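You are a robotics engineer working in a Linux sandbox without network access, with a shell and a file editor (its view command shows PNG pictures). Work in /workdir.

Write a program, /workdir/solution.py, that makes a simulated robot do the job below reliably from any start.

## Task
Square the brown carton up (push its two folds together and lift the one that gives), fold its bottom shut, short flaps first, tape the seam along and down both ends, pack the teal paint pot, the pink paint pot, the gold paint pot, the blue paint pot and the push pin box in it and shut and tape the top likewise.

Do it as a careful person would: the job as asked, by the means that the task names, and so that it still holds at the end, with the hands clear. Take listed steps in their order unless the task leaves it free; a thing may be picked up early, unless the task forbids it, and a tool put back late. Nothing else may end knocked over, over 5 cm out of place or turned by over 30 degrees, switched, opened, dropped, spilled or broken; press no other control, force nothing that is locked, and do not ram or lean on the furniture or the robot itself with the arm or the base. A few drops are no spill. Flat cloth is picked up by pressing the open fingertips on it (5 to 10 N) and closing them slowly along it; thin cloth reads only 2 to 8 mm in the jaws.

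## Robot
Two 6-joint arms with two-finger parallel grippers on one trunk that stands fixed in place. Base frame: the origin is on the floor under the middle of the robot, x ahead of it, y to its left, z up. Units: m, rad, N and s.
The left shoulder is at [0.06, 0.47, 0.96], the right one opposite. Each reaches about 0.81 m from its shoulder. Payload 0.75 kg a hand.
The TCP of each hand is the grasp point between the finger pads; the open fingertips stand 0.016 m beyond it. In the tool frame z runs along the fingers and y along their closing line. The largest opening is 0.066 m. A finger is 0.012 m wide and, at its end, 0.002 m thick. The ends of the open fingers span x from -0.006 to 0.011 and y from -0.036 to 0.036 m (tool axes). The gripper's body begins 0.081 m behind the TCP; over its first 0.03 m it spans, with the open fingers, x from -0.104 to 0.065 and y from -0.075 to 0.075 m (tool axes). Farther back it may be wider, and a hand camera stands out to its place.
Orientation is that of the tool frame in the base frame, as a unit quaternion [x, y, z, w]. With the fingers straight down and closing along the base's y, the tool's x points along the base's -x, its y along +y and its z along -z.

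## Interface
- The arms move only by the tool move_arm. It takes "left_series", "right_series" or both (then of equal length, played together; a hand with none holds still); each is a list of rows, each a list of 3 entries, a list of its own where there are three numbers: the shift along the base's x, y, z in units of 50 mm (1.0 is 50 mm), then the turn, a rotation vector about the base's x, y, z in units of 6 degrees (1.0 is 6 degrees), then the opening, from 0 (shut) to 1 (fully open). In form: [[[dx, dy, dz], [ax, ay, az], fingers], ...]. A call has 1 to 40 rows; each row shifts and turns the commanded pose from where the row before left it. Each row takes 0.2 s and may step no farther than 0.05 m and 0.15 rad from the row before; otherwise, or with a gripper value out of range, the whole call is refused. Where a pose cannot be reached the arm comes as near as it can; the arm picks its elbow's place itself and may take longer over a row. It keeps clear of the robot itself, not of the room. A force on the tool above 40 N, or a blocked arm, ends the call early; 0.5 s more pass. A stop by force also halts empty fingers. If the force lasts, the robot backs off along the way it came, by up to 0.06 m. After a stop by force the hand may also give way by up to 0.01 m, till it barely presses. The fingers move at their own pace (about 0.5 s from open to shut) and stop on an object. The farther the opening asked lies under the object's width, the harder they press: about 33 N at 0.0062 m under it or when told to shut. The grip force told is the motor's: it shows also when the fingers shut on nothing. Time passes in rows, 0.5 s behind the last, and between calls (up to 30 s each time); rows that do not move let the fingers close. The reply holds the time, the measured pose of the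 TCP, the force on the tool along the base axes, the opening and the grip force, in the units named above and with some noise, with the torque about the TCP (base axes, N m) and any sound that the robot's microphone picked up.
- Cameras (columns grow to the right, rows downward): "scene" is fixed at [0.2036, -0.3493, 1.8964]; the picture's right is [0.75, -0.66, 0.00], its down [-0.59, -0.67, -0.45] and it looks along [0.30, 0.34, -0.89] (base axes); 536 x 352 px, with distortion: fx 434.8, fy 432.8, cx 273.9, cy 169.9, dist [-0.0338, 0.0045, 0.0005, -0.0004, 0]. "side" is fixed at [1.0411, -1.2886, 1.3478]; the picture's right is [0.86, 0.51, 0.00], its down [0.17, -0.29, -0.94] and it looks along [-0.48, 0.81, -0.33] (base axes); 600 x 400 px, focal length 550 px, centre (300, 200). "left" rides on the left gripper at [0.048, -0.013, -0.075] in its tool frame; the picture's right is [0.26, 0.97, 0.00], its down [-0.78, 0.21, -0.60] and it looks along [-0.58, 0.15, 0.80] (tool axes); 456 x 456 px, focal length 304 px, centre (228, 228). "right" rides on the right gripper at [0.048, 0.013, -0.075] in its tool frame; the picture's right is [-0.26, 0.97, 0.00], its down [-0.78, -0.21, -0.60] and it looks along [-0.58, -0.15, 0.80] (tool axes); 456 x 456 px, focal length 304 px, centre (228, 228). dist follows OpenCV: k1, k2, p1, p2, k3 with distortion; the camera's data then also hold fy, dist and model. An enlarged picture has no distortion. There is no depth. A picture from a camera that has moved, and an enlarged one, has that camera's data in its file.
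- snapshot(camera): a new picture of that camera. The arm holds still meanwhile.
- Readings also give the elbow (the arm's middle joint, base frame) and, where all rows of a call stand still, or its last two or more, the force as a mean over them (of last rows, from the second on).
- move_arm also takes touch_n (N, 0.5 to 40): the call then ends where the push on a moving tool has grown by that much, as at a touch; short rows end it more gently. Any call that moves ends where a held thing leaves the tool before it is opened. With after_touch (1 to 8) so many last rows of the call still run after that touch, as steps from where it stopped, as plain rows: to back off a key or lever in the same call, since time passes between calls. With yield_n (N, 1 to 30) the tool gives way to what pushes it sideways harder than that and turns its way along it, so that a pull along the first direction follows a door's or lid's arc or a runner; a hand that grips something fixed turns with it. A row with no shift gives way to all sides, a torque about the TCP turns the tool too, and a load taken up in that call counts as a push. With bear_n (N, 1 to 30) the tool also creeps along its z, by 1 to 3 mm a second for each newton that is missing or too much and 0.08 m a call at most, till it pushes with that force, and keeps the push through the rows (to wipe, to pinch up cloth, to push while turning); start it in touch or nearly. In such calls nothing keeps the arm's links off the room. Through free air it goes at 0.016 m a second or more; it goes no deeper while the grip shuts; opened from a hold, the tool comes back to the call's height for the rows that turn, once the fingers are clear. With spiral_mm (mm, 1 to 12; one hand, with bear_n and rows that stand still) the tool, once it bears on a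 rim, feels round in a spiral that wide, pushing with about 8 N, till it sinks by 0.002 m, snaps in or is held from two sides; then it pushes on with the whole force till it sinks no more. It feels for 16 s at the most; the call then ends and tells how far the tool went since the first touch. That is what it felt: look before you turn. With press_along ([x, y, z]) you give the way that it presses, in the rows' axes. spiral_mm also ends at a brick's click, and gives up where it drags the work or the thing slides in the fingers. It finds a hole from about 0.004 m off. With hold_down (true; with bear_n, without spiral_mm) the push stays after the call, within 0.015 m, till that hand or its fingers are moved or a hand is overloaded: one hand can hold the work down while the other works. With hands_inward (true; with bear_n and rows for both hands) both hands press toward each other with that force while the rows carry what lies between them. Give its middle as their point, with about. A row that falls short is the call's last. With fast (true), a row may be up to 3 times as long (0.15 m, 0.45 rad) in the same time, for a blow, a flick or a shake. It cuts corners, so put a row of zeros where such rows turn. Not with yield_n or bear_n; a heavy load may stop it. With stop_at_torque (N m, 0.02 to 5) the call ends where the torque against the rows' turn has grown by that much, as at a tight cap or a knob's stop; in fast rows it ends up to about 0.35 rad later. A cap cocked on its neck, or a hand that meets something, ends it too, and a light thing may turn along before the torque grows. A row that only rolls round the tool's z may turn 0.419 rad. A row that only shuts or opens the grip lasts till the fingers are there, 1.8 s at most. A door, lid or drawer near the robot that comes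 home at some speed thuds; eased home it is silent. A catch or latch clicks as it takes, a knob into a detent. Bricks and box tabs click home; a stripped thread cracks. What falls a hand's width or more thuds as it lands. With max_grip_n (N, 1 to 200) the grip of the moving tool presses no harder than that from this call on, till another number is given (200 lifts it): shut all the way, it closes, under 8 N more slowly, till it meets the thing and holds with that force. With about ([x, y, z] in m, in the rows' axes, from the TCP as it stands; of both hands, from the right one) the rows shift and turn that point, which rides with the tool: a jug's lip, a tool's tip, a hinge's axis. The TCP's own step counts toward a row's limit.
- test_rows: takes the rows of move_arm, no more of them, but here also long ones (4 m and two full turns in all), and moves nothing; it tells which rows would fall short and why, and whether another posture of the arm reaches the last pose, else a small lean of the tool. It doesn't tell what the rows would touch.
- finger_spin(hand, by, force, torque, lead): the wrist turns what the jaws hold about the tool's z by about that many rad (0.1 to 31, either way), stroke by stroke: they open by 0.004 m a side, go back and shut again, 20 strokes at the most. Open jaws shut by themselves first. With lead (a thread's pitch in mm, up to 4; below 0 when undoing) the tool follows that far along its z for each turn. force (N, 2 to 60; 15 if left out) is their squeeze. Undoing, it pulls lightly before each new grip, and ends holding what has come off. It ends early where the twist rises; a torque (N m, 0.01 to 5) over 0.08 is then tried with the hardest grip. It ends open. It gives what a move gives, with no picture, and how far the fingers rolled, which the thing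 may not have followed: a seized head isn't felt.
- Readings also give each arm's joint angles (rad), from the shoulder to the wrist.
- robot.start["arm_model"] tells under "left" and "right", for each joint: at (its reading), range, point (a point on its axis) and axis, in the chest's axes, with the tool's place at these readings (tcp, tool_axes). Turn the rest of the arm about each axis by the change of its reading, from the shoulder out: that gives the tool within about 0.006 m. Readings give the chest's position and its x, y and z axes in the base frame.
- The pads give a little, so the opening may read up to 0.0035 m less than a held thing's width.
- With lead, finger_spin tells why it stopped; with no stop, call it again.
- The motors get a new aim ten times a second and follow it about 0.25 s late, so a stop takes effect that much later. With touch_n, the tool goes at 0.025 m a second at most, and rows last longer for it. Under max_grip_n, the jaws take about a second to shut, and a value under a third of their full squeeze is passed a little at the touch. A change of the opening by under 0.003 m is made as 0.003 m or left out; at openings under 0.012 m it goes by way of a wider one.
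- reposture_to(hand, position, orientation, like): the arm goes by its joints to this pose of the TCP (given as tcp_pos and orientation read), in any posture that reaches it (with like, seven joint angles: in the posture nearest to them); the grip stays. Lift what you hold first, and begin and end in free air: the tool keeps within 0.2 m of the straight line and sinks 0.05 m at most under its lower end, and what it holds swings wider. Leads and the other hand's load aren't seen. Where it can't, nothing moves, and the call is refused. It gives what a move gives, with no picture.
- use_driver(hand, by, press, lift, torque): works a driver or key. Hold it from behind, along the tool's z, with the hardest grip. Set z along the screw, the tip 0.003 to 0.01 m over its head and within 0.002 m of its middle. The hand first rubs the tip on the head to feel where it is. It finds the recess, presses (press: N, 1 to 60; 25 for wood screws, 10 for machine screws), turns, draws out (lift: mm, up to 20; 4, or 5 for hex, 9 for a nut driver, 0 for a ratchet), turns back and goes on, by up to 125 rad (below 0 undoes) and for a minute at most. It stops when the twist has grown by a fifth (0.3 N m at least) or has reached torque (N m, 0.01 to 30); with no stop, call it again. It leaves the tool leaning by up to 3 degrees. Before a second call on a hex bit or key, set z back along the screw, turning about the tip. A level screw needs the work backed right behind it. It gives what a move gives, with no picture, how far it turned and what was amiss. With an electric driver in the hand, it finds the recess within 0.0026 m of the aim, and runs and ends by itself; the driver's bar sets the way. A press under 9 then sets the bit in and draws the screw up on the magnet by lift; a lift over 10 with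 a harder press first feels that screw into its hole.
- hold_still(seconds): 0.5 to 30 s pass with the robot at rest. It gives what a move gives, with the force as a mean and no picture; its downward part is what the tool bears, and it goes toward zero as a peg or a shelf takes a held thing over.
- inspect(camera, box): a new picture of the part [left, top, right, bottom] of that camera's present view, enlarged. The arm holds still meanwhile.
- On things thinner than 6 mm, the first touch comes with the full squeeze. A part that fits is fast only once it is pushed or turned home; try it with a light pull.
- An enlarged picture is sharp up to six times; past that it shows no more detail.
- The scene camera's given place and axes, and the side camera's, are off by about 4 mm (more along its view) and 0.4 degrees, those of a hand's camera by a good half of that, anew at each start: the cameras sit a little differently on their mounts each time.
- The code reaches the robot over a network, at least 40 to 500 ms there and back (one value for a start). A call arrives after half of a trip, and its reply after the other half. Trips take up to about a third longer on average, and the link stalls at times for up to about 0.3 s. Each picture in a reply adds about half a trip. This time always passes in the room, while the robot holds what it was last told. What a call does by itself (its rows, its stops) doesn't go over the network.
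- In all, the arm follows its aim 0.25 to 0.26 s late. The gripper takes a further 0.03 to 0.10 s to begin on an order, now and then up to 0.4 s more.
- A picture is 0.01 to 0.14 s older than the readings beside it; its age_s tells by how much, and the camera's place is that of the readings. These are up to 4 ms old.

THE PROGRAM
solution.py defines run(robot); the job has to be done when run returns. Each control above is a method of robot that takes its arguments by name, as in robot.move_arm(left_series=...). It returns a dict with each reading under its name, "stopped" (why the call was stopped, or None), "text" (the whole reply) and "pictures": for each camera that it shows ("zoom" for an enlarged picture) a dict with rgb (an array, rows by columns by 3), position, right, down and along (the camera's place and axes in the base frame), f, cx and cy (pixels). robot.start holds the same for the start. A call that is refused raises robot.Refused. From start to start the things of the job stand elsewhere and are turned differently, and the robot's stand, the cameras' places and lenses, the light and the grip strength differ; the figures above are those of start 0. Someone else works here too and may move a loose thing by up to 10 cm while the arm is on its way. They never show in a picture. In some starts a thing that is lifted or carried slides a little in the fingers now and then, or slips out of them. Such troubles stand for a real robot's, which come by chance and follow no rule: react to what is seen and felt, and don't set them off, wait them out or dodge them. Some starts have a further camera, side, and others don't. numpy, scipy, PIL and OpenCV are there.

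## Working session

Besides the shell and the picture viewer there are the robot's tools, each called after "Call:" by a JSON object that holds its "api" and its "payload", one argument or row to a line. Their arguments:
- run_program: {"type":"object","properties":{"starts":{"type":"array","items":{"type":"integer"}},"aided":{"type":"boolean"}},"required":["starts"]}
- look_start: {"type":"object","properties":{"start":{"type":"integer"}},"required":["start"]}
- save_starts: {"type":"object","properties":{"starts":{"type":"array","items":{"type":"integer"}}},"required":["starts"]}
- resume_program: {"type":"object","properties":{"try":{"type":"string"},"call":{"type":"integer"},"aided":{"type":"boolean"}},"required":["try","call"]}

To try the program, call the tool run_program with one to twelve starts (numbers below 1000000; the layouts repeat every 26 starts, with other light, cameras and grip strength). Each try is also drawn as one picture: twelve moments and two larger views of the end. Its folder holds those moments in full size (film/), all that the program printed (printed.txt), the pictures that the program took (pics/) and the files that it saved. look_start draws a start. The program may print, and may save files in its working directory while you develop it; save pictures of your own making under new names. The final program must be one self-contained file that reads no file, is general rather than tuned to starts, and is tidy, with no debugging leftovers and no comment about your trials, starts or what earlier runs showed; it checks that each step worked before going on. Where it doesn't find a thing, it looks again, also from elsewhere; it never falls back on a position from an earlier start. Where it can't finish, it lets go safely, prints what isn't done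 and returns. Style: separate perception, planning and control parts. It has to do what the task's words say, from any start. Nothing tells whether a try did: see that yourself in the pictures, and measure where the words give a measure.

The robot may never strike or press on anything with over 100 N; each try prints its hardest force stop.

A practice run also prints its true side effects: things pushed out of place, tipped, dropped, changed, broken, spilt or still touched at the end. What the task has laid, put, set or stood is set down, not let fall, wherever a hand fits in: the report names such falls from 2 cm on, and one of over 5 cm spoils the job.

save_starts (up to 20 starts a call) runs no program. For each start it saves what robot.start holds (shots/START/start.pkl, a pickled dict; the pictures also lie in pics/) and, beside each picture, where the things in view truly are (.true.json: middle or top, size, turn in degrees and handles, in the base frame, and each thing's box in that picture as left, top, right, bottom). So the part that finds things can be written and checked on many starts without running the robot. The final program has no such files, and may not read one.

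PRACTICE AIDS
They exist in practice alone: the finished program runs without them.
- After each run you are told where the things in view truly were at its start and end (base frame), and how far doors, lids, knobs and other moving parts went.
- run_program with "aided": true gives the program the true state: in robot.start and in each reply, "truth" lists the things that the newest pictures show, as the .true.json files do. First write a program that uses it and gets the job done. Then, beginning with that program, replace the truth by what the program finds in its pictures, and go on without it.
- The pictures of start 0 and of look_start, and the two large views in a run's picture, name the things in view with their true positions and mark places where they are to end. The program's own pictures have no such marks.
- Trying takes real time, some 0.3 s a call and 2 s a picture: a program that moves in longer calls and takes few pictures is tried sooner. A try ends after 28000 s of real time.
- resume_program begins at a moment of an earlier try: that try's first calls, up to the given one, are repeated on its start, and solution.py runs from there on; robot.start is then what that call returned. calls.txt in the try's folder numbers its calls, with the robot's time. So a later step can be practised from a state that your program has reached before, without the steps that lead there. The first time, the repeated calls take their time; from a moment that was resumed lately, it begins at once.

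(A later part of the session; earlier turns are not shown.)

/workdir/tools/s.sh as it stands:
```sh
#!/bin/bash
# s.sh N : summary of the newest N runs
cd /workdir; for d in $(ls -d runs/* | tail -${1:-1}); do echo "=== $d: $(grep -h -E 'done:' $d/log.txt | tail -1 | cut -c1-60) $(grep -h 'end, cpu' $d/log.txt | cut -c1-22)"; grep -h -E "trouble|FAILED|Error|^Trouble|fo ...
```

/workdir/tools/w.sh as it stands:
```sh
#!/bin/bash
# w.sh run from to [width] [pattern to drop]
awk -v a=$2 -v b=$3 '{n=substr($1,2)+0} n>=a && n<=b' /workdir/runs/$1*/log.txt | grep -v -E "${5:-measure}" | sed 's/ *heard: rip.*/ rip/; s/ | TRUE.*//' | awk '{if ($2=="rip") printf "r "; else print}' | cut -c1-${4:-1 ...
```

```bash
cd /workdir; cat src/b_things.py src/d_finding.py
```

```text
# ======================================================================================
# The things of the job
# ======================================================================================

USUAL_TABLE = 0.74                  # a first guess of the table's height
BOARD = 0.0034                      # thickness of the card
HALF_LENGTH, HALF_WIDTH = 0.105, 0.075
LONG_HINGE, SHORT_HINGE = 0.048, 0.044
FLAP, SLOT = 0.076, 0.003
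WALLS = ("front", "right", "back", "left")
LONG_WALLS, SHORT_WALLS = ("front", "back"), ("left", "right")
BOTTOM, TOP = 1, -1

POTS = ("teal paint pot", "pink paint pot", "gold paint pot", "blue paint pot")
PINS, GUN, LEAFLET, CARTON = "push pin box", "tape gun", "leaflet", "carton"
ITEMS = POTS + (PINS,)
GUN_MIDDLE, ROLLER, ROLLER_RADIUS = 0.029, vec(0.1415, -0.0505, 0), 0.012
LEAN = Pose(R=turn_about(1, 0.49))


def drum(x, y, radius, low, high, colour=None):
    return Box.between(None, Pose(), (x - radius, y - radius, low), (x + radius, y + radius, high), colour, True)


def cuboid(low, high, colour=None, frame=Pose()):
    return Box.between(None, frame, low, high, colour)


SHAPES = {name: [drum(0, 0, 0.0255, 0.027, 0.0395, name.split()[0]), drum(0, 0, 0.024, 0, 0.027)] for name in POTS}
SHAPES[PINS] = [cuboid((-0.025, -0.0375, 0), (0.025, 0.0375, 0.034), "purple")]
SHAPES[GUN] = [cuboid((-0.1515, -0.030, -0.016), (-0.0226, -0.008, 0.016), "red"), cuboid((-0.04, -0.028, -0.025), (-0.023, -0.01, -0.016), "red"),
               drum(0.0373, 0.0102, 0.0525, -0.024, 0.024, "tape"), drum(0.0373, 0.0102, 0.034, 0.0238, 0.0252, "hub"),
               cuboid((0.02, -0.0003, -0.024), (0.102, 0.0003, 0.024), "tape", Pose.on_level(0.0839, 0.0344, 0, rad(-62.5))),
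               drum(*ROLLER[:2], ROLLER_RADIUS, -0.024, 0.024, "tape"), cuboid((0.134, -0.05, -0.025), (0.152, -0.037, 0.0255)),
               cuboid((-0.04, -0.042, -GUN_MIDDLE), (0.14, 0.005, -0.025))]
SHAPES[LEAFLET] = [cuboid((0, -0.21, 0), (0.002, 0.21, 0.1), "print", LEAN),
                   cuboid((0, -0.21, 0.1), (0.002, 0.21, 0.304), None, LEAN),
                   cuboid((0.004, -0.21, 0), (0.06, 0.21, 0.25), None, LEAN), cuboid((0.1, -0.21, 0), (0.193, 0.21, 0.17))]


def fits_in(name, opening):
    """Whether a gripper's opening is that at which it holds a thing."""
    return 0.016 < opening < 0.028 if name == GUN else 0.042 < opening < 0.056


class Thing:
    """A loose thing of one of the known shapes."""

    def __init__(self, name, pose):
        self.name, self.pose = name, pose

    def changed(self, pose):
        return Thing(self.name, pose)

    def slid(self, x, y, angle):
        return self.changed(self.pose.moved(vec(x, y, 0, 0, 0, angle)))

    def slips(self, shift, angle):
        """The ways, as rows of six numbers, in which its pose may be off if it has slid and turned on the table."""
        return np.diag([shift, shift, 0, 0, 0, angle])[[0, 1] if self.name in POTS else [0, 1, 5]]

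    def slips_in(self, tool, shift, swivel, rock=0.03):
        """The like for a thing between the fingers, which swivels about their closing line and rocks across it."""
        shifts = [np.r_[axis * by, 0, 0, 0] for axis, by in zip(tool.R.T, (shift, shift / 2, shift))]
        return np.array(shifts + [np.r_[np.cross(axis, self.pose.p - tool.p), axis] * by for axis, by in zip(tool.R.T, (rock, swivel, rock))])

    def boxes(self):
        return [Box(self.name, self.pose @ part.pose, part.half, part.colour, part.drum) for part in SHAPES[self.name]]


class Carton(Thing):
    """Four walls and eight flaps. Its frame lies in its middle, x along the long walls, z from top to bottom.

    `corner` is the angle between the front and the left wall; a flap's angle is 0 in line with its wall
    and a right angle when shut. Flaps are named (wall, end), the end being BOTTOM or TOP.
    """

    def __init__(self, pose, corner, flaps=None):
        super().__init__(CARTON, pose)
        self.corner = corner
        self.flaps = dict(flaps or {(wall, end): 0.0 for wall in WALLS for end in (-1, 1)})

    def changed(self, pose=None, corner=None, flaps=None):
        """Lying, it keeps its front wall on the table when its corner changes."""
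        pose, corner = pose or self.pose, self.corner if corner is None else corner
        if abs(pose.R[2, 2]) < 0.5:
            pose = pose @ Pose((heading(corner) - heading(self.corner)) * HALF_WIDTH)
        return Carton(pose, corner, {**self.flaps, **(flaps or {})})

    @property
    def upper_end(self):
        return BOTTOM if self.pose.R[2, 2] > 0 else TOP

    @property
    def floor(self):
        """A level frame on the inner bottom flaps of the upright carton."""
        return Pose.on_level(*self.pose((0, 0, SHORT_HINGE - BOARD / 2)), self.pose.yaw)

    def holds(self, thing):
        return np.all(np.abs(self.pose.inverse()(thing.pose.p)[:2]) < (HALF_LENGTH - 0.01, HALF_WIDTH - 0.01))

    def wall_frame(self, wall):
        """In the middle of a wall's inner face: x along it, y inward, z toward the bottom."""
        slant = heading(self.corner)
        middle, yaw = {"front": (-slant * HALF_WIDTH, 0), "back": (slant * HALF_WIDTH, np.pi),
                           "right": (EX * HALF_LENGTH, self.corner),
                           "left": (-EX * HALF_LENGTH, self.corner + np.pi)}[wall]
        return self.pose @ Pose.on_level(*middle, yaw)

    def flap_frame(self, wall, end, angle=None):
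        """In the middle of a flap's hinge: x along the hinge, y toward its inner face, `end` * z along the flap."""
        angle = self.flaps[wall, end] if angle is None else angle
        hinge = LONG_HINGE if wall in LONG_WALLS else SHORT_HINGE
        return self.wall_frame(wall) @ Pose((0, -BOARD / 2, end * hinge), turn_about(0, -end * angle))

    def boxes(self):
        out = []
        for wall in WALLS:
            half, hinge = (HALF_LENGTH, LONG_HINGE) if wall in LONG_WALLS else (HALF_WIDTH, SHORT_HINGE)
            out.append(Box.between(wall, self.wall_frame(wall), (-half, -BOARD, -hinge), (half, 0, hinge), "card"))
            for end in (-1, 1):
                out.append(Box.between((wall, end), self.flap_frame(wall, end), (SLOT - half, -BOARD / 2, 0),
                                       (half - SLOT, BOARD / 2, end * FLAP), "card"))
        return out


def sprung_back(angle):
    """The angle that a crease keeps after it was bent so far."""
    return math.copysign(0.65 * max(abs(angle) - rad(11), 0), angle)


def flat_carton(x, y, yaw, table, corner=rad(2)):
    """The carton lying on its front wall, whose middle is at x, y; yaw is the way from its left to its right fold."""
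    front = Pose.on_level(x, y, table + BOARD, yaw) @ Pose(R=turn_about(0, np.pi / 2))
    return Carton(front @ Pose(heading(corner) * HALF_WIDTH), corner)


def as_delivered(name, table):
    """A thing in the state in which it awaits the robot, put at the origin."""
    if name == CARTON:
        return flat_carton(0, 0, rad(-90), table)
    return Thing(name, Pose((0, 0, table + GUN_MIDDLE * (name == GUN))))


def standing_carton(x, y, yaw, table, corner=np.pi / 2):
    """The carton standing bottom up on its open top flaps."""
    return Carton(Pose.on_level(x, y, table + LONG_HINGE + FLAP, yaw), corner)


def upright_carton(x, y, yaw, table):
    """The carton standing on its shut bottom."""
    pose = Pose.on_level(x, y, table + LONG_HINGE + BOARD / 2, yaw) @ Pose(R=turn_about(0, np.pi))
    return Carton(pose, np.pi / 2, {(wall, end): np.pi / 2 * (end == BOTTOM) for wall in WALLS for end in (BOTTOM, TOP)})


# ======================================================================================
# Perception: finding and measuring things
# ======================================================================================

def level_grid(low, high, z, cell):
    x, y = np.meshgrid(*(np.arange(a, b + cell / 2, cell) for a, b in zip(low, high)), indexing="ij")
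    return np.stack([x, y, np.full_like(x, z)], -1)


def white_balance(view):
    """The gains that give the table top its true colour in a camera's pictures, if this one shows enough of it."""
    points = level_grid((0.3, -0.5), (0.7, 0.5), USUAL_TABLE, 0.01)
    rgb = view.colours_at(view.project(points)[0])
    hue, saturation, brightness = np.moveaxis(cv2.cvtColor(rgb, cv2.COLOR_RGB2HSV), -1, 0)
    bluish = view.shows(points) & (np.abs(hue - 210) < 40) & (saturation > 0.04) & (saturation < 0.55) & (brightness > 0.25)
    return TABLE_RGB / np.median(rgb[bluish], 0) if bluish.sum() > 60 else None


def best_match(view, thing, middle, reach, angles):
    """The thing, slid to within reach (x, y) of a middle and turned by one of the angles, that best matches a picture.

    Also gives how well the poorest of its colours matches, from 0 to 1.
    """
    thing = thing.slid(*(middle - thing.pose.p[:2]), 0)
    boxes = Boxes(thing.boxes())
    z = np.mean([box.pose.p[2] + np.abs(box.pose.R[2]) @ box.half / 2 for box in boxes.list if box.colour])
    size = (np.linalg.norm(boxes.p - thing.pose.p, axis=1) + np.linalg.norm(boxes.half, axis=1)).max()
    cell = max(0.003, size / 45)
    edge = cell * math.ceil(size / cell + 6)
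    patch, field = (level_grid(middle - half, middle + half, z, cell) for half in (edge, edge + reach))
    rgb = view.colours_at(view.project(field)[0])
    likes = {colour: likeness(rgb, colour) for colour in {box.colour for box in boxes.list} - {None}}
    trials = []
    for angle in angles:
        boxes = Boxes(thing.slid(0, 0, angle).boxes())
        hits = boxes.pierced(view.pose.p, patch)
        anything = np.isfinite(hits.min(-1))
        matches = []
        for colour, like in likes.items():
            inside = anything & np.array([box.colour == colour for box in boxes.list])[hits.argmin(-1)]
            rim = (cv2.dilate(np.uint8(inside), np.ones((9, 9), np.uint8)) > 0) & ~anything
            stencil = np.float32(inside / max(inside.sum(), 1) - rim / max(rim.sum(), 1))
            matches.append(cv2.matchTemplate(like, stencil, cv2.TM_CCORR))
        total = sum(matches)
        at = np.unravel_index(total.argmax(), total.shape)
        trials.append((total[at], thing.slid(*(cell * vec(*at) - reach), angle), min(float(match[at]) for match in matches)))
    return max(trials, key=lambda trial: trial[0])[1:]


def locate(view, thing, middle, reach, angles):
    """Like best_match; the search is repeated close by, as a thing's look depends on its place."""
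    thing, _ = best_match(view, thing, vec(*middle), vec(*reach), angles)
    thing, _ = best_match(view, thing, thing.pose.p[:2], vec(0.06, 0.06), vec(*angles) - angles[len(angles) // 2])
    return best_match(view, thing, thing.pose.p[:2], vec(0.02, 0.02), (0, -0.04, 0.04)[:len(angles)])


def measure(views, thing, around, slips, corner=0.0, flaps=None):
    """Fits a thing to pictures. The last three tell how far its pose, its corner and some of its flaps may be off.

    Gives the thing and its Fit. The boxes `around` may hide parts of it.
    """
    flaps = flaps or {}
    plain = [Box(box.name, box.pose, box.half, None, box.drum) for box in around]
    parts = [np.ones(len(slips)), [corner] * (corner > 0), list(flaps.values())] + [[view.wobble] * 3 * (view.wobble > 0) for view in views]

    def varied(x):
        shares, bend, folds, *turns = np.split(x, np.cumsum([len(part) for part in parts])[:-1])
        pose = thing.pose.moved(shares @ slips)
        cameras = [view.pose.turned(by) if len(by) else view.pose for view, by in zip(views, turns)]
        if thing.name != CARTON:
            return thing.changed(pose), cameras
        return thing.changed(pose, thing.corner + bend.sum(), {flap: thing.flaps[flap] + by for flap, by in zip(flaps, folds)}), cameras

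    def model(x):
        moved, cameras = varied(x)
        return Boxes(moved.boxes() + plain), cameras

    spread = np.concatenate(parts)
    fit = Fit(views, model, np.zeros(len(spread)), spread)
    return varied(fit.x)[0], fit


def bare_table(view, spots):
    """Which of some spots have table top all round them."""
    points = spots[:, None] + level_grid((-0.04, -0.04), (0.04, 0.04), 0, 0.01).reshape(-1, 3)
    like = likeness(view.colours_at(view.project(points)[0]), "table")
    return (like * view.shows(points)).mean(1) > 0.75


def tape_shown(view, points, across):
    """Which of some points on the carton have tape on both sides: it is redder than the card farther out, or gleams."""
    row = points[:, None] + np.outer(np.add.outer((-0.01, 0.01, -0.045, 0.045), (-0.004, 0, 0.004)), across)
    rgb = view.colours_at(view.project(row)[0]).reshape(-1, 4, 3, 3).mean(2)
    redness, brightness = rgb[..., 0] - rgb[..., 1], rgb.max(-1)
    redder = redness[:, :2] > redness[:, 2:].mean(1, keepdims=True) * 1.25
    gleams = brightness[:, :2] > brightness[:, 2:].max(1, keepdims=True) * 1.15
    return view.shows(row).all(1) & (redder | gleams).all(1)


def calibrate(carton, table, scene, shots):
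    """Fits the flat carton, the table's height and the errors of the scene camera and of both arms to pictures.

    Each shot is a hand's view with that hand, its joint readings and the camera's pose in the tool frame.
    """
    front = carton.wall_frame("front")

    def parts(x):
        return flat_carton(*x[:4]), x[3], x[4:10], {"left": Linkage("left", x[10:25]), "right": Linkage("right", x[25:40])}

    def model(x):
        flat, _, scene_error, linkages = parts(x)
        cameras = [linkages[hand].pose(q) @ mount.moved(linkages[hand].camera_error) for _, hand, q, mount in shots]
        return Boxes(flat.boxes()), [scene.pose.moved(scene_error)] + cameras

    fit = Fit([scene] + [shot[0] for shot in shots], model, np.r_[front.p[:2], front.yaw, table, np.zeros(36)],
              np.r_[0.012, 0.012, 0.03, 0.01, [0.004] * 3, [0.007] * 3, Linkage.DOUBT, Linkage.DOUBT], rounds=11)
    return parts(fit.x), fit
```

```bash
cd /workdir; ls runs | tail -15; cat dev/harness.py; cat tools/lat.py | head -40
```

```text
131_start12
131_start20
131_start27
131_start28
131_start30
131_start31
131_start33
131_start6
131_start9
132_start6
133_start31
134_start33
135_start30
136_start33
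137_start30


# ---------------------------------------------------------------- development harness
import builtins, glob, io, pickle, time, traceback
np.set_printoptions(precision=3, suppress=True, linewidth=200)
CALLS = [0]; TRUE = {}; REC = []; JOB = [None]
def print(*a):
    with open('log.txt', 'a') as f: builtins.print(f'#{CALLS[0]}', *a, file=f)
def mm(v): return ' '.join(f'{x*1e3:.1f}' for x in np.ravel(v))
def m0(v): return ' '.join(f'{x*1e3:.0f}' for x in np.ravel(v))
def dg(v): return ' '.join(f'{math.degrees(x):.1f}' for x in np.ravel(v))
def angles():
    t = TRUE.get('brown carton inside', {})
    return 'TRUE ' + ' '.join(n.split()[2][0] + n.split()[3][0].upper() + f"={t['now']:.0f}" for n, t in sorted(TRUE.items()) if 'now' in t and t['fresh'] and abs(t['now']) > 1 and 'back wall' not in n)
class Spy:
    def __init__(s, r): s._r = r; s.start = r.start; s.Refused = r.Refused
    def __getattr__(s, n):
        f = getattr(s._r, n)
        def g(**kw):
            CALLS[0] += 1; r = f(**kw)
            if 'truth' in r:
                for t in TRUE.values(): t['fresh'] = False
                TRUE.update({t['name']: {**t, 'fresh': True} for t in r['truth']})
            ex = [l for l in r['text'].split('\n') if l.startswith('heard')]
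            if ex or r.get('stopped'): print('   ', *ex, r.get('stopped') or '')
            if n == 'move_arm' and JOB[0]:
                for a in JOB[0].arms:
                    if a.hand + '_series' in kw:
                        a.read(r); REC.append((CALLS[0], a.hand, a.goal, a.q, a.nominal.joints([a.aim])[0], a.heading, a.push, a.force, r[a.hand + '_wrist_torque'], len(kw[a.hand + '_series'])))
                        if VERBOSE[0]:
                            g = a.target.gap_to(a.pose)
                            print('     ', a.hand[0], 'p', ' '.join(f'{x*1e3:.0f}' for x in a.pose.p), '| off', mm(g[:3]), '|', dg(g[3:]), '| push', a.push.round(0), 'F', a.force.round(0), 'w', mm(a.width))
                if VERBOSE[0] > 1: print('     ', angles())
            return r
        return g
VERBOSE = [0]
class P(pickle.Pickler):
    def persistent_id(s, o):
        if isinstance(o, Spy): return 'robot'
        if isinstance(o, type) and globals().get(o.__name__) is o: return o.__name__
class U(pickle.Unpickler):
    def persistent_load(s, i): return s.robot if i == 'robot' else globals()[i]
def checkpoint(job, tag):
    with open(f'cp_{tag}_{CALLS[0]}.pkl', 'wb') as f: P(f).dump((job, TRUE))
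    print('== checkpoint', tag, '|', angles())
def restore(robot, run, tag):
    f = sorted(glob.glob(f'/workdir/runs/{run}*/cp_{tag}_*.pkl'))[0]
    u = U(open(f, 'rb')); u.robot = robot; job, t = u.load(); TRUE.update(t); CALLS[0] = int(f.split('_')[-1][:-4]); return job
TNAME = {GUN: 'red tape gun', CARTON: 'brown carton', LEAFLET: 'carton leaflet'}
def compare(thing):
    t = TRUE.get(TNAME.get(thing.name, thing.name))
    if thing.name == CARTON:
        fl = ' '.join(w[0] + 'TB'[e > 0] + f'={math.degrees(a):.0f}' for (w, e), a in sorted(thing.flaps.items()) if abs(a) > .02)
        f = thing.wall_frame('front')
        return f'EST corner {dg(thing.corner)} {fl} front {mm(f.p)} yaw {dg(f.yaw)} | {angles()} front {t and (t["centre"], t["yaw"], t["tilt"])}'
    return f'EST {thing.name} {mm(thing.pose.p)} yaw {dg(thing.pose.yaw)} TRUE {t and (t["centre"], t["yaw"], t["tilt"], t["fresh"])}'
_measure = measure
def measure(views, thing, *a, **k):
    out, fit = _measure(views, thing, *a, **k)
    FITS.append(fit.matched)
    if not QUIET[0] and sys._getframe(1).f_code.co_name != 'track_gun' and sys._getframe(2).f_code.co_name != 'track_gun': print('   measure', f'share {fit.share:.2f} of {fit.seen}', compare(out))
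    if DRAW[0] > 1:
        with open(f'm_{CALLS[0]:03d}_{thing.name[:4]}.pkl', 'wb') as f: P(f).dump((views, thing, a, k, TRUE))
    if DRAW[0]:
        for i, v in enumerate(views):
            im = np.clip(v.rgb[..., ::-1] * 300, 0, 255).astype('uint8').copy()
            o = Outline(v, v.pose, Boxes(out.boxes() + [Box(b.name, b.pose, b.half, None, b.drum) for b in a[0]]))
            if len(o.index):
                for p, inner, d, c in zip(o.pixels, o.inner, *o.search(v, np.full(len(o.index), 4.))):
                    cv2.circle(im, tuple(int(round(x * 8)) for x in p), 10, ((255, 128, 0) if inner else (0, 255, 0)) if abs(d) < 2 and c > .15 else (0, 0, 255), -1, cv2.LINE_AA, 3)
            cv2.imwrite(f'fit_{CALLS[0]:03d}_{thing.name[:4]}{i}.png', im)
    return out, fit
DRAW = [1]
def side(job, point, radius, cam='side'):
    P0 = job.rig.pics.get(cam)
    if P0 is None: return
    v = View(P0, camera_pose(P0)); px, d = v.project(vec(*point)); k = radius * v.focal / d
    job.rig.robot.inspect(camera=cam, box=[int(x) for x in (*np.clip(px - k, 0, v.size - 20), *np.clip(px + k, 20, v.size))])
def run(robot):
    robot = Spy(robot); t0 = time.process_time()
    if RESUME:
        def clock(run, tag):
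            f = sorted(glob.glob(f'/workdir/runs/{run}*/cp_{tag}_*.pkl'))[0]; n = f.split('_')[-1][:-4]
            return [float(l.split()[1]) for l in open(f.rsplit('/', 1)[0] + '/calls.txt') if l.split()[0] == n][0]
        job = restore(robot, *(RESUME if isinstance(RESUME, tuple) else min(RESUME, key=lambda r: abs(clock(*r) - robot.start['clock']))))
    else:
        job = Job(robot); job.rig.pics = {k: v for k, v in robot.start['pictures'].items() if k in ('side', 'scene')}
    JOB[0] = job
    try: trial(job)
    except Exception: print(traceback.format_exc())
    print('end, cpu', round(time.process_time() - t0, 1), angles()); pickle.dump(REC, open('rec.pkl', 'wb'))
angles_ = angles
side_ = side
def gun_truth(G0):
    from scipy.optimize import least_squares
    t = TRUE['red tape gun']; c = vec(*t['centre']); hd = vec(*t['handles'][0]) - c
    def res(v):
        G = turn(v) @ G0
        return np.r_[(G @ [-.0931, -.0176, 0] - hd) / .0006, (math.degrees(math.acos(np.clip(G[2, 2], -1, 1))) - t['tilt']) / .4, wrap(math.atan2(G[1, 0], G[0, 0]) - rad(t['yaw'])) * math.hypot(G[0, 0], G[1, 0]) / .006, v * .5]
    return Pose(c, turn(least_squares(res, np.zeros(3)).x) @ G0)
def gun_true_(job, seam=None):
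    if not TRUE.get('red tape gun', {}).get('fresh'): return ''
    est = job.right.pose @ job.right.hold; g = gun_truth(est.R); h = g.inverse() @ job.right.pose
    out = f'| hold {mm(h.p)} rot {dg(rotvec_of(h.R @ np.diag([1., -1, -1])))}'
    if seam:
        t = TRUE['brown carton']; yaw = rad(t['yaw']); c = vec(*t['centre']); f = Pose.on_level(*c + heading(yaw + np.pi / 2) * (HALF_WIDTH + BOARD / 2) + UP * (LONG_HINGE + BOARD / 2), yaw)
        if np.linalg.norm(f.p - seam.frame.p) > .05: f = Pose.on_level(*c - heading(yaw + np.pi / 2) * (HALF_WIDTH + BOARD / 2) + UP * (LONG_HINGE + BOARD / 2), yaw)
        out = f'| T {m0(f.inverse()(g(ROLLER)))} psi {math.degrees(math.atan2(-g.R[:, 0] @ seam.frame.R[:, 0], -g.R[2, 0])):.0f} C {m0(f.p[:2])} {t["yaw"]:.0f} sw {math.degrees(math.asin(g.R[:, 0] @ seam.frame.R[:, 1])):.1f}/{math.degrees(math.asin(est.R[:, 0] @ seam.frame.R[:, 1])):.1f} grip {m0(f.inverse()(g(GUN_GRIP))[1])}/{m0(seam.frame.inverse()(est(GUN_GRIP))[1])}'
    else: out += f' EST {mm(job.right.hold.inverse().p)} rot {dg(rotvec_of(job.right.hold.inverse().R @ np.diag([1., -1, -1])))}'
    return out
def _wrap(cls, name, after=None, before=None):
    f = getattr(cls, name)
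    def g(self, *a, **k):
        if before: before(self, *a, **k)
        r = f(self, *a, **k)
        if after: after(self, r, *a, **k)
        return r
    setattr(cls, name, g)
def _short(a): return ' '.join(x if isinstance(x, str) else x.hand if isinstance(x, Arm) else '' for x in a)
for _n in 'lay_straight open_out stand_up steer fold_pair fold_long_flaps press_shut clamp take_stock put_in nudge shift_item take_gun tape_stroke put_back back_off search set_roller'.split():
    _wrap(Job, _n, before=lambda s, *a, _n=_n, **k: print('>', _n, _short(a), '|', angles()))
_wrap(Job, 'tape_holds', after=lambda s, r, arm: print('tape_holds', arm.hand, r))
_wrap(Job, 'take_gun', after=lambda s, r: print('gun taken', mm(s.right.width), gun_true_(s)))
_wrap(Job, 'look_at_gun', after=lambda s, r, *a: print('gun seen', r, gun_true_(s)))
def _tr(s, r, *a):
    if TRACK[0]: print('   track', dg(rotvec_of(s.gun_seen.inverse().R @ np.diag([1., -1, -1]))), m0(s.gun_seen.inverse().p), FITS[-5:])
TRACK = [0]; FITS = []
_wrap(Job, 'track_gun', after=_tr)
_wrap(Job, 'look_at_load', after=lambda s, r, arm: print('hold', mm(arm.hold.p), dg(rotvec_of(arm.hold.R)), mm(arm.width), TRUE.get(arm.held, {}).get('tilt')))
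_wrap(Rig, 'drive', after=lambda s, r, *a: print('     drive', mm(r), [round(float(np.linalg.norm(a.push)), 1) for a in s.arms.values()], angles(), TRUE.get('brown carton', {}).get('centre'), TRUE.get('brown carton', {}).get('yaw'), TRUE.get('brown carton', {}).get('tilt')))
def _follow(s, r, ways, *a, **k):
    job = JOB[0]
    if s.right in ways and s.right.held == GUN and 'brown carton' in TRUE and True:
        seam = Seam(job.carton)
        if np.linalg.norm(s.right.pose(s.right.contact) - seam.frame.p) < .17:
            print('     tape', m0(seam.frame.inverse()(s.right.pose(s.right.contact))), m0(s.right.width), gun_true_(job, seam))
    elif len(ways) == 2 and np.any(s.left.push) and np.any(s.right.push) and sys._getframe(2).f_code.co_name in ("squeeze", "clamp"):
        t = TRUE.get('brown carton', {})
        print('     span', mm(np.linalg.norm(s.right.pose.p - s.left.pose.p) - np.linalg.norm(s.right.target.p - s.left.target.p)), angles(), t.get('centre'), t.get('tilt'))
import sys
_ts = tape_shown
def tape_shown(view, points, across):
    r = _ts(view, points, across)
    row = points[:, None] + np.outer(np.add.outer((-0.01, 0.01, -0.045, 0.045), (-0.004, 0, 0.004)), across)
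    rgb = view.colours_at(view.project(row)[0]).reshape(-1, 4, 3, 3).mean(2); red = rgb[..., 0] - rgb[..., 1]
    print('   redness', ' '.join(f'{x:.1f}' if ok else '-' for x, ok in zip(red[:, :2].min(1) / red[:, 2:].mean(1), view.shows(row).all(1))))
    with open(f'ts_{CALLS[0]}.pkl', 'wb') as f: P(f).dump((view, points, across))
    return r
_wrap(Rig, 'follow', after=_follow)
TAGS = 'surveyed square bottom btaped over packed top done'.split()
def all_steps(job, first=0, last=8):
    for k, (what, step) in list(enumerate(job.steps()))[first:last]:
        t0 = time.process_time()
        try: step()
        except Trouble:
            print('FAILED', what, traceback.format_exc()); job.back_off(); return
        print('done:', what, 'cpu', round(time.process_time() - t0)); checkpoint(job, TAGS[k])
        if STOCK[0] and k: stock_test(job, k)
STOCK = [0]; QUIET = [0]
_take_stock = Job.take_stock
def take_stock(job):
    QUIET[0] = 1
    try: _take_stock(job)
    finally: QUIET[0] = 0
    print('stock', compare(job.carton))
Job.take_stock = take_stock
def stock_test(job, k):
    job.park(); keep = dict(job.world.things); c = job.carton; t0 = time.process_time()
    job.world.put(c.slid(.03, -.02, .1).changed(flaps={(w, c.upper_end): rad(58 if w == 'front' else 90 if k in (1, 2, 4, 5, 6) else 0) for w in WALLS}))
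    print('STOCK TEST', compare(c))
    try: job.take_stock()
    except Trouble as e: print('stock FAILS', e)
    job.world.things = keep; print('stock cpu', round(time.process_time() - t0))
_drive = Rig.drive
def _drive2(s, *a):
    r = _drive(s, *a); job = JOB[0]
    if r > .009 and sys._getframe(1).f_code.co_name == 'push_flaps':
        print('LAG pictures', angles())
        for a_ in job.arms: s.hand_view(a_)
        s.scene_view(job.carton.pose.p, .12); side(job, job.carton.pose.p + UP * .07, .12)
        with open(f'lag_{CALLS[0]}.pkl', 'wb') as f: P(f).dump((job, TRUE))
    return r
Rig.drive = _drive2
import sys,glob,re
import numpy as np
for d in sorted(sum((glob.glob(f'/workdir/runs/{r}*') for r in sys.argv[1:]),[])):
    S=[]
    for l in open(d+'/log.txt'):
        if '> tape_stroke' in l: S.append([])
        m=re.match(r'#\d+\s+tape (\S+) (\S+) (\S+) (\S+) \| T (\S+) (\S+) (\S+) psi (\S+) C \S+ \S+ (\S+)',l)
        if m and S:
            v=[float(x) for x in m.groups()]; s=-1 if v[8]>90 else 1; S[-1].append((v[0],v[1],v[2],v[4]*s,v[5]*s,v[6],v[7],v[3]))
    for s in S:
        s=np.array(s)
        if len(s)<8: continue
        x,z=s[:,3],s[:,5]; out=f'{d[-11:]:12s}'
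        for m in (np.arange(len(s))==0,(x>100)&(z<-5)&(np.arange(len(s))>0),(x>25)&(z>5),(abs(x)<=25)&(z>5),(x<-25)&(x>-70)&(z>5),(x<=-70)&(z>5)&(z<15),(x<-100)&(z<-5)&(s[:,6]<-57)):
            out+=f' | {s[m,1].mean():3.0f} {(s[m,4]-s[m,1]).mean():3.0f} ={s[m,4][np.abs(s[m,4]).argmax()]:3.0f}' if m.any() else ' |             '
        print(out)
```

```bash
cd /workdir; python3 tools/lat.py 136 137 131_start30 131_start9; tools/s.sh 2; tools/w.sh 136 250 470 120 'measure|redness|drive' | head -150
```

```text
131_start30  |  -2   2 = -0 |  -3  -2 = -8 |  -1  -6 =-13 |  -1  -8 = -9 |  -1  -6 = -9 |  -2  -8 =-15 |  -2  -5 =-13
131_start30  |  -1  -3 = -4 |  -1  -4 = -7 |  -1  -2 = -7 |   1  -6 = -7 |  -1  -4 = -6 |  -1  -4 = -6 |  -3  -6 =-11
/131_start9  |   1  -8 = -7 |   1  -5 = -9 |   1  -3 = -5 |   0  -2 = -3 |   1  -3 = -3 |   0  -3 = -3 |   1  -1 =-13
/131_start9  |   1   0 =  1 |   1  -2 = -4 |   1  -0 = -5 |   1  -0 =  3 |   0  -3 = -4 |  -0  -2 = -3 |   0  -1 = -9
136_start33  |  -1  -2 = -3 |  -0  -6 =-11 |  -0  -4 = -6 |  -1  -3 = -4 |   0  -3 = -3 |   0  -2 = -3 |  -1   3 =  7
137_start30  |  -1  -2 = -3 |  -0  -6 =-10 |  -0  -2 = -9 |  -2   4 =  3 |  -1   5 =  4 |  -0   6 =  8 |  -2  18 = 30
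=== runs/136_start33:  #462 end, cpu 13.8 TRU
=== runs/137_start30:  #427 end, cpu 12.9 TRU
#294 > take_gun 
#312    track 1.3 -42.3 -0.9 -55 -18 -21 [26, 21, 23, 17, 18]
#312 gun taken 19.2 | hold -60.6 -20.6 -26.1 rot 4.6 -41.0 -2.0 EST -55.3 -18.4 -20.5 rot 1.3 -42.3 -0.9
#312 > tape_stroke 
#317    track 1.3 -42.8 -0.3 -55 -18 -20 [43, 33, 40, 22, 32]
#318 gun seen None | hold -55.4 -16.9 -15.8 rot 7.4 -41.0 -2.6 EST -55.7 -18.1 -19.6 rot 1.5 -40.9 0.4
#329 > set_roller   
#330      tape 127 -1 -66 19 | T 131 -3 -67 psi -1 C 426 -50 -28 sw -0.1/-0.4 grip 13/14
#331    track 1.2 -42.9 -0.3 -55 -18 -20 [45, 33, 32, 21, 28]
#332      tape 127 -1 -67 19 | T 131 -3 -66 psi -1 C 426 -50 -28 sw -0.1/-0.3 grip 13/14
#333    track 1.4 -43.1 -0.3 -55 -18 -20 [45, 35, 33, 21, 28]
#334      tape 107 1 -60 19 | T 123 -5 -62 psi -3 C 426 -50 -28 sw -0.4/-0.3 grip 15/16
#335    track 1.4 -43.5 -3.2 -55 -18 -20 [41, 21, 30, 19, 21]
r #336      tape 117 -2 -42 20 | T 124 -11 -43 psi -3 C 426 -50 -28 sw -1.6/-0.4 grip 12/14
#337    track 1.7 -43.1 -4.1 -55 -18 -20 [41, 36, 28, 20, 21]
r #338      tape 119 -1 -29 20 | T 123 -9 -31 psi -2 C 426 -50 -28 sw -0.8/-0.1 grip 11/14
#339    track 2.0 -42.6 -4.5 -55 -18 -20 [42, 38, 28, 20, 25]
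r #340      tape 119 -0 -13 20 | T 124 -8 -14 psi -2 C 426 -50 -28 sw -0.5/0.0 grip 12/14
#341    track 2.2 -42.5 -4.9 -55 -18 -20 [41, 34, 33, 22, 26]
#342      tape 120 0 -4 20 | T 124 -5 -6 psi -3 C 426 -50 -28 sw 0.0/0.3 grip 12/14
#343    track 2.2 -42.2 -5.3 -55 -18 -20 [42, 34, 32, 20, 25]
#343 > set_roller   
r #344      tape 128 -2 2 19 | T 123 -6 2 psi 0 C 426 -50 -28 sw 0.0/0.0 grip 10/12
#345    track 2.2 -41.7 -3.2 -56 -18 -20 [42, 29, 27, 21, 20]
#346      tape 128 -2 -1 19 | T 130 -4 -3 psi -1 C 426 -50 -28 sw 0.2/-0.2 grip 11/13
#347    track 2.3 -41.6 -3.1 -56 -18 -20 [42, 34, 31, 21, 25]
#348      tape 123 -2 9 19 | T 124 -6 7 psi -1 C 426 -50 -28 sw 0.2/-0.5 grip 11/13
#349    track 2.2 -41.5 -3.1 -56 -18 -20 [41, 34, 34, 21, 26]
#350      tape 109 1 17 19 | T 111 -1 14 psi -2 C 426 -50 -28 sw 1.0/0.1 grip 12/14
#351    track 2.3 -41.6 -3.2 -56 -18 -20 [42, 34, 34, 22, 25]
#352      tape 99 -1 17 19 | T 102 -4 15 psi -2 C 426 -50 -28 sw 0.4/-0.3 grip 12/15
#353    track 2.3 -41.5 -3.2 -56 -18 -20 [42, 34, 33, 20, 26]
#354      tape 91 1 18 19 | T 91 -4 15 psi -2 C 426 -50 -28 sw 0.4/-0.1 grip 12/15
#355    track 2.4 -41.4 -3.2 -56 -18 -20 [42, 33, 33, 22, 24]
#356      tape 83 -1 17 19 | T 86 -4 14 psi -3 C 426 -50 -28 sw 0.5/-0.3 grip 12/14
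#357    track 2.4 -41.3 -3.2 -56 -18 -20 [42, 31, 34, 22, 24]
r #358      tape 88 3 13 19 | T 86 -4 12 psi -2 C 426 -50 -28 sw 0.3/0.5 grip 12/15
#359    track 2.7 -40.5 -2.0 -56 -18 -20 [37, 34, 24, 21, 26]
r #360      tape 65 -2 13 19 | T 69 -6 12 psi -3 C 426 -50 -28 sw 0.3/-0.3 grip 10/13
#361    track 2.7 -40.4 -1.9 -56 -18 -20 [38, 34, 32, 21, 22]
r #362      tape 48 -2 12 19 | T 51 -6 12 psi -4 C 426 -50 -28 sw 0.5/-0.0 grip 10/13
#363    track 2.7 -40.0 -1.8 -56 -18 -20 [38, 33, 33, 24, 22]
#368    track 2.7 -39.8 -1.8 -56 -18 -20 [38, 32, 37, 25, 20]
#369 gun seen None | hold -57.3 -16.6 -18.2 rot 8.3 -38.7 -4.9 EST -57.5 -21.7 -18.9 rot 3.1 -37.9 -0.7
#375 > set_roller   
#376      tape 40 0 18 19 | T 46 -1 17 psi -5 C 426 -49 -28 sw 1.3/0.0 grip 11/14
#377    track 2.5 -39.8 -1.8 -56 -18 -20 [38, 34, 39, 26, 23]
#378      tape 42 -1 19 19 | T 46 -3 18 psi -5 C 426 -49 -28 sw 0.6/-0.1 grip 11/14
#379    track 2.5 -39.8 -1.8 -56 -18 -20 [37, 30, 36, 25, 21]
#380      tape 43 3 12 19 | T 44 -2 11 psi -4 C 426 -49 -28 sw 0.1/0.6 grip 13/16
#381    track 2.7 -38.9 -0.8 -56 -18 -20 [37, 34, 32, 26, 22]
r #382      tape 20 -2 11 19 | T 26 -4 12 psi -5 C 426 -49 -28 sw 0.1/-0.2 grip 10/13
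#383    track 2.7 -38.6 -0.8 -56 -18 -20 [38, 36, 34, 27, 23]
r #384      tape 3 -1 13 19 | T 9 -4 12 psi -6 C 426 -49 -28 sw 0.4/0.1 grip 10/13
#385    track 2.6 -38.4 -0.8 -56 -18 -20 [37, 32, 35, 23, 22]
r #386      tape -15 -1 12 19 | T -10 -4 12 psi -7 C 426 -49 -28 sw 0.5/-0.1 grip 11/14
#387    track 2.6 -38.4 -0.8 -56 -18 -20 [36, 31, 35, 24, 22]
r #388      tape -30 -0 12 19 | T -25 -4 12 psi -7 C 426 -49 -28 sw 0.7/0.2 grip 10/13
#389    track 2.6 -38.3 -0.9 -56 -18 -20 [36, 30, 33, 22, 27]
r #390      tape -45 0 12 19 | T -39 -3 12 psi -8 C 426 -49 -28 sw 0.7/0.2 grip 11/13
#391    track 2.5 -38.3 -0.9 -56 -18 -20 [36, 31, 35, 22, 27]
r #392      tape -59 0 13 19 | T -56 -3 12 psi -8 C 426 -49 -28 sw 0.9/0.3 grip 11/13
#393    track 2.5 -38.3 -0.9 -56 -18 -20 [34, 28, 33, 22, 24]
r #394      tape -78 -0 11 19 | T -72 -3 12 psi -9 C 426 -49 -28 sw 0.8/0.1 grip 11/13
#395    track 2.5 -38.2 -0.9 -56 -18 -20 [34, 30, 32, 24, 26]
r #396      tape -94 -0 12 19 | T -89 -2 11 psi -9 C 426 -49 -28 sw 0.9/0.0 grip 12/14
#397    track 2.5 -38.2 -0.9 -56 -18 -20 [32, 28, 33, 21, 22]
#398      tape -94 -1 21 19 | T -89 -3 20 psi -10 C 426 -49 -28 sw 0.7/-0.0 grip 11/13
#399    track 2.6 -38.2 -0.9 -56 -18 -20 [34, 29, 31, 22, 22]
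#400      tape -91 -1 21 19 | T -86 -2 21 psi -10 C 426 -49 -28 sw 0.8/-0.0 grip 12/13
#401    track 2.4 -38.2 -0.9 -56 -18 -20 [34, 28, 32, 21, 26]
#402      tape -101 2 22 19 | T -96 2 22 psi -24 C 426 -49 -28 sw 1.8/0.6 grip 13/14
#403    track 2.4 -38.1 -0.9 -56 -18 -20 [33, 26, 32, 21, 25]
#404      tape -105 0 20 19 | T -99 0 21 psi -38 C 426 -49 -28 sw 1.5/0.2 grip 13/13
#405    track 2.4 -37.9 -0.9 -56 -18 -20 [32, 22, 27, 15, 21]
#406      tape -107 -1 21 19 | T -101 -0 23 psi -53 C 426 -49 -28 sw 1.7/0.2 grip 12/12
#407    track 2.8 -37.7 -0.7 -56 -18 -20 [25, 23, 24, 14, 15]
#408      tape -110 -1 20 19 | T -104 1 24 psi -68 C 426 -49 -28 sw 1.9/0.1 grip 12/12
#409    track 2.8 -37.5 -0.9 -56 -18 -20 [26, 22, 27, 14, 14]
#410    track 2.9 -37.4 -0.9 -56 -18 -20 [27, 20, 28, 15, 14]
#411 gun seen None | hold -59.1 -18.0 -20.2 rot 6.6 -37.5 -2.7 EST -58.8 -21.3 -20.3 rot 3.5 -35.9 0.2
#411 > set_roller   
#412      tape -110 -1 19 19 | T -105 1 22 psi -67 C 426 -49 -28 sw 1.6/0.0 grip 14/12
#413    track 2.8 -37.4 -0.9 -56 -18 -20 [27, 22, 27, 13, 13]
#414      tape -109 -1 20 19 | T -104 1 24 psi -68 C 426 -49 -28 sw 1.6/-0.0 grip 14/12
#415    track 2.8 -37.4 -0.9 -56 -18 -20 [26, 23, 28, 14, 18]
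#416      tape -124 -1 14 19 | T -119 1 18 psi -68 C 426 -49 -28 sw 1.6/0.2 grip 14/12
#417    track 2.8 -37.4 -0.9 -56 -18 -20 [27, 20, 28, 13, 16]
#418      tape -129 -1 0 19 | T -125 2 1 psi -67 C 426 -49 -28 sw 1.6/-0.1 grip 14/13
#419    track 2.9 -37.3 -0.9 -56 -18 -21 [23, 20, 26, 12, 16]
#420      tape -130 -0 -9 19 | T -125 2 -6 psi -67 C 426 -49 -28 sw 1.6/0.1 grip 14/13
#421    track 2.8 -37.3 -0.9 -56 -18 -21 [24, 20, 25, 11, 15]
#422      tape -130 -0 -19 19 | T -124 2 -15 psi -68 C 426 -49 -28 sw 1.6/0.1 grip 14/13
#423    track 2.7 -37.3 -1.0 -56 -18 -21 [22, 20, 24, 11, 16]
#424      tape -117 -3 -22 19 | T -119 -2 -32 psi -64 C 426 -49 -28 sw 0.0/-0.6 grip 15/13
#425    track 2.5 -30.7 2.5 -56 -18 -21 [15, 21, 18, 13, 20]
#426    track 2.9 -31.9 3.1 -56 -18 -21 [21, 18, 24, 12, 20]
#427 gun seen None | hold -60.0 -19.5 -20.0 rot 5.8 -36.5 2.1 EST -60.3 -24.4 -14.3 rot 4.0 -31.4 3.8
#427 > set_roller   
#428      tape -131 -1 -30 19 | T -128 7 -30 psi -67 C 426 -49 -28 sw 4.6/-0.0 grip 9/13
#429    track 2.9 -32.5 3.1 -56 -18 -20 [17, 15, 17, 10, 14]
#430      tape -130 -0 -28 19 | T -126 5 -29 psi -68 C 426 -49 -28 sw 4.2/0.4 grip 8/12
#431    track 3.2 -33.0 3.3 -56 -18 -20 [19, 19, 20, 13, 16]
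r #432      tape -122 -2 -32 19 | T -119 2 -32 psi -68 C 426 -49 -28 sw 3.4/0.1 grip 8/12
#433    track 3.2 -33.1 3.7 -56 -18 -20 [18, 18, 15, 8, 12]
r #434      tape -120 -2 -49 19 | T -120 1 -49 psi -67 C 426 -49 -28 sw 2.9/-0.3 grip 9/13
#435    track 3.3 -33.2 3.6 -56 -18 -20 [18, 18, 19, 15, 16]
#436      tape -131 -1 -46 19 | T -130 1 -47 psi -67 C 426 -49 -28 sw 2.9/0.1 grip 9/12
#437     heard: snap 
#439 > put_back right
#440    track 2.8 -33.6 3.6 -56 -18 -20 [30, 29, 32, 19, 26]
#443    track 3.9 -33.9 3.1 -56 -18 -20 [18, 15, 22, 15, 12]
#444 gun seen None | hold -63.9 -14.4 -29.1 rot 15.7 -38.9 -3.6 EST -54.5 -18.8 -16.0 rot 3.8 -34.8 2.9
#457 tape_holds left True
#461 tape_holds right True
#462 end, cpu 13.8 TRUE 
```

```bash
cd /workdir; tools/w.sh 137 330 430 120 'measure|redness|drive' | tail -62; grep -n "Seam" -A62 src/f_steps.py | sed -n 1,130p
```

```text
#350    track 2.8 -36.6 -0.4 -56 -18 -21 [34, 29, 30, 27, 23]
r #351      tape -31 0 13 19 | T -28 4 11 psi -8 C 429 -57 -28 sw 1.4/0.3 grip 15/13
#352    track 2.8 -36.3 -0.4 -56 -18 -21 [32, 30, 30, 20, 23]
r #353      tape -49 -2 11 19 | T -43 4 12 psi -8 C 429 -57 -28 sw 1.2/-0.3 grip 15/13
#354    track 2.9 -36.2 -0.4 -56 -18 -21 [32, 27, 30, 20, 21]
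r #355      tape -65 -1 12 19 | T -61 4 12 psi -9 C 429 -57 -28 sw 1.4/-0.1 grip 15/13
#356    track 3.0 -36.2 -0.4 -56 -18 -21 [32, 28, 31, 20, 22]
r #357      tape -79 0 13 19 | T -73 4 12 psi -10 C 429 -57 -28 sw 1.7/0.3 grip 14/13
#358    track 3.0 -36.1 -0.4 -56 -18 -21 [32, 29, 31, 24, 21]
r #359      tape -94 0 11 19 | T -88 4 12 psi -10 C 429 -57 -28 sw 1.7/0.1 grip 14/14
#360    track 2.8 -35.9 -0.4 -56 -18 -21 [29, 30, 31, 24, 22]
#361      tape -94 -1 19 19 | T -89 3 19 psi -10 C 429 -57 -28 sw 1.7/-0.1 grip 14/13
#362    track 3.1 -35.8 -0.4 -56 -18 -21 [31, 29, 32, 22, 22]
#363      tape -95 -2 19 19 | T -91 4 19 psi -10 C 429 -57 -28 sw 1.5/-0.2 grip 14/13
#364    track 3.0 -35.8 -0.4 -56 -18 -21 [30, 30, 31, 22, 22]
#365      tape -99 0 21 19 | T -95 4 22 psi -24 C 429 -57 -28 sw 2.0/0.4 grip 13/13
#366    track 2.7 -35.8 -0.4 -56 -18 -20 [29, 27, 32, 23, 23]
#367      tape -103 -2 19 19 | T -109 4 12 psi -35 C 429 -57 -28 sw 1.9/-0.1 grip 12/12
#368    track 3.6 -35.0 3.1 -56 -18 -21 [22, 19, 18, 12, 21]
#369      tape -108 0 19 19 | T -104 8 17 psi -53 C 429 -57 -28 sw 2.6/0.2 grip 13/13
#370    track 4.8 -34.4 3.9 -56 -18 -21 [20, 19, 19, 15, 17]
#371      tape -111 -2 19 19 | T -104 8 21 psi -68 C 429 -57 -28 sw 2.9/0.0 grip 11/12
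#372    track 4.6 -33.7 3.9 -56 -18 -21 [24, 23, 18, 14, 15]
#373    track 4.4 -33.3 3.9 -56 -18 -21 [24, 22, 19, 14, 13]
#374 gun seen None | hold -66.2 -17.4 -23.8 rot 5.7 -37.1 1.0 EST -61.4 -25.7 -19.2 rot 5.4 -34.2 3.7
#374 > set_roller   
#375      tape -109 -1 18 19 | T -104 6 17 psi -68 C 429 -57 -28 sw 2.7/0.0 grip 10/13
#376    track 4.4 -33.2 3.9 -56 -18 -21 [25, 22, 20, 14, 13]
#377      tape -111 -1 17 19 | T -104 6 17 psi -68 C 429 -57 -28 sw 2.9/0.1 grip 9/13
#378    track 4.4 -33.2 3.9 -56 -18 -21 [24, 20, 20, 15, 13]
#379      tape -126 0 15 19 | T -121 8 13 psi -68 C 429 -57 -28 sw 3.2/0.4 grip 9/13
#380    track 4.0 -32.9 3.8 -56 -18 -21 [24, 23, 21, 16, 14]
#381      tape -130 -1 -2 19 | T -125 7 -4 psi -68 C 429 -57 -28 sw 3.0/-0.1 grip 10/14
#382    track 4.4 -33.0 4.0 -56 -18 -21 [21, 18, 20, 16, 15]
#383      tape -131 -0 -11 19 | T -126 8 -12 psi -67 C 429 -57 -28 sw 3.1/-0.1 grip 10/14
#384    track 4.4 -33.1 3.9 -56 -18 -21 [22, 17, 19, 16, 14]
#385      tape -131 -0 -19 19 | T -125 7 -20 psi -68 C 429 -57 -28 sw 2.9/0.1 grip 10/13
#386    track 4.5 -33.3 3.9 -56 -18 -21 [22, 17, 18, 15, 14]
r #387      tape -123 -1 -23 19 | T -120 1 -27 psi -67 C 429 -57 -28 sw 1.3/-0.1 grip 9/13
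#388    track 4.2 -32.8 4.9 -56 -18 -21 [19, 19, 17, 15, 13]
#389      tape -118 -4 -32 19 | T -118 -8 -34 psi -68 C 429 -57 -28 sw -1.5/-0.6 grip 7/12
#390    track 2.8 -32.5 5.8 -56 -18 -21 [16, 20, 18, 15, 13]
#391    track 0.1 -18.1 6.5 -56 -18 -21 [14, 18, 17, 20, 11]
#392 gun seen None | hold -67.0 -18.3 -22.8 rot 1.2 -32.8 3.7 EST -64.2 -26.9 -19.2 rot 1.1 -19.0 6.4
#392 > set_roller   
#393      tape -130 -2 -39 19 | T -126 30 -37 psi -69 C 429 -57 -28 sw 8.9/-0.5 grip 10/13
#394    track -2.3 -18.6 7.2 -56 -18 -21 [22, 15, 26, 25, 19]
#395      tape -130 -1 -37 19 | T -127 28 -37 psi -69 C 429 -57 -28 sw 8.7/-0.1 grip 9/13
#396    track -2.6 -18.8 7.3 -56 -18 -21 [21, 20, 20, 22, 15]
#397      tape -123 -2 -35 19 | T -119 26 -35 psi -69 C 429 -57 -28 sw 8.7/0.1 grip 8/12
#398    track -2.7 -18.9 7.7 -56 -18 -21 [21, 19, 20, 19, 19]
#399      tape -121 -4 -52 19 | T -120 23 -52 psi -68 C 429 -57 -28 sw 7.8/-0.5 grip 8/11
#400    track -2.7 -18.9 7.7 -56 -18 -21 [18, 18, 18, 19, 18]
#401      tape -131 -1 -48 19 | T -130 28 -46 psi -69 C 429 -57 -28 sw 8.7/0.0 grip 9/13
#402     heard: snap 
#404 > put_back right
#405    track -0.6 -33.9 6.6 -56 -18 -21 [14, 16, 20, 15, 23]
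#408    track -0.1 -33.9 4.7 -56 -18 -21 [30, 17, 29, 11, 32]
#409 gun seen None | hold -64.0 -13.8 -22.0 rot -4.4 -39.9 2.5 EST -56.2 -17.7 -20.5 rot -0.1 -33.9 4.7
#422 tape_holds left True
#426 tape_holds right True
#427 end, cpu 12.9 TRUE 
291:class Seam:
292-    """The roller's way over the shut carton. A place on it is the length rolled from the middle toward the near end."""
293-
294-    FLAT = HALF_LENGTH + BOARD
295-    BEND = ROLLER_RADIUS * np.pi / 2
296-    WALL = FLAT + BEND
297-    START, LANDING, CAUGHT, TIP, END = -WALL - 0.055, 0.024 - FLAT, -0.05, FLAT - 0.015, WALL + 0.048
298-
299-    def __init__(self, carton):
300-        yaw = WORK_PLACE[2] + wrap(2 * (carton.pose.yaw - WORK_PLACE[2])) / 2
301-        self.frame = Pose.on_level(*carton.pose.p + UP * (LONG_HINGE + BOARD / 2), yaw)
302-
303-    def at(self, place):
304-        """The roller's middle, the way out of the carton and the way onward."""
305-        far, beyond = -np.sign(place), abs(place) - self.FLAT
306-        angle = far * np.clip(beyond / ROLLER_RADIUS, 0, np.pi / 2)
307-        outward, onward = vec(math.sin(angle), 0, math.cos(angle)), vec(-math.cos(angle), 0, math.sin(angle))
308-        touch = vec(far * min(abs(place), self.FLAT), 0, -max(beyond - self.BEND, 0))
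309-        return self.frame(touch + outward * ROLLER_RADIUS), self.frame.R @ outward, self.frame.R @ onward
310-
311-    def push(self, place):
312-        """The roller's push on the carton. It is lighter on the near end, where it pries the gun in the fingers."""
313-        return self.at(place)[1] * (-7.5 if place < self.FLAT else -5.0)
314-
315-    def gun_at(self, place, off=0.0, pitch=None):
316-        """The gun's pose, so far off the carton. It hangs nose down as far as the near edge, where it is tipped back."""
317-        if pitch is None:
318-            pitch = rad(np.interp(place, (-0.12, self.TIP, self.FLAT), (0, -8, -66)))
319-        middle, outward, _ = self.at(place)
320-        axes = self.frame.R @ turn_about(1, pitch) @ np.array([(0, 1, 0), (0, 0, -1), (-1, 0, 0)])
321-        return Pose(middle + outward * off - axes @ ROLLER, axes)
322-
323-    def parting(self):
324-        """The gun's poses as it is tipped up and drawn away from the end of the tape, till that parts."""
325-        return [self.gun_at(self.END, 0.008 + 0.115 * share, rad(-66 + 45 * share)).shifted(UP * 0.05 * share)
326-                for share in np.linspace(0.125, 1, 8)]
327-
328-
329-def astride_ways(seam):
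330-    """Ways for the open fingers to press both long flaps shut near the near end."""
331-    along, across, _ = seam.frame.R.T
332-    for lean, spot in itertools.product((25, 32, 18), (0.055, 0.065, 0.075)):
333-        down = fingertips(seam.frame((-spot, 0, 0)), tool_axes(leaning(along, rad(lean)), across))
334-        yield abs(lean - 25) / 40 + spot * 15, [down.shifted(UP * 0.075), down]
335-
336-
337-def side_hold_ways(seam):
338-    """Ways for the shut fingers to hold the carton down beside the tape."""
339-    along, across, _ = seam.frame.R.T
340-    for lean, skew, roll in itertools.product((40, 48, 32), (25, 0, 45), degrees(0, 180, 30)):
341-        toward = along * math.sin(rad(skew)) - across * math.cos(rad(skew))
342-        down = fingertips(seam.frame((0, 0.06, 0.002)), tool_axes(leaning(toward, rad(lean)), along) @ turn_about(2, roll))
343-        yield abs(lean - 40) / 40 + abs(skew - 25) / 80, [down.shifted(UP * 0.05), down]
```

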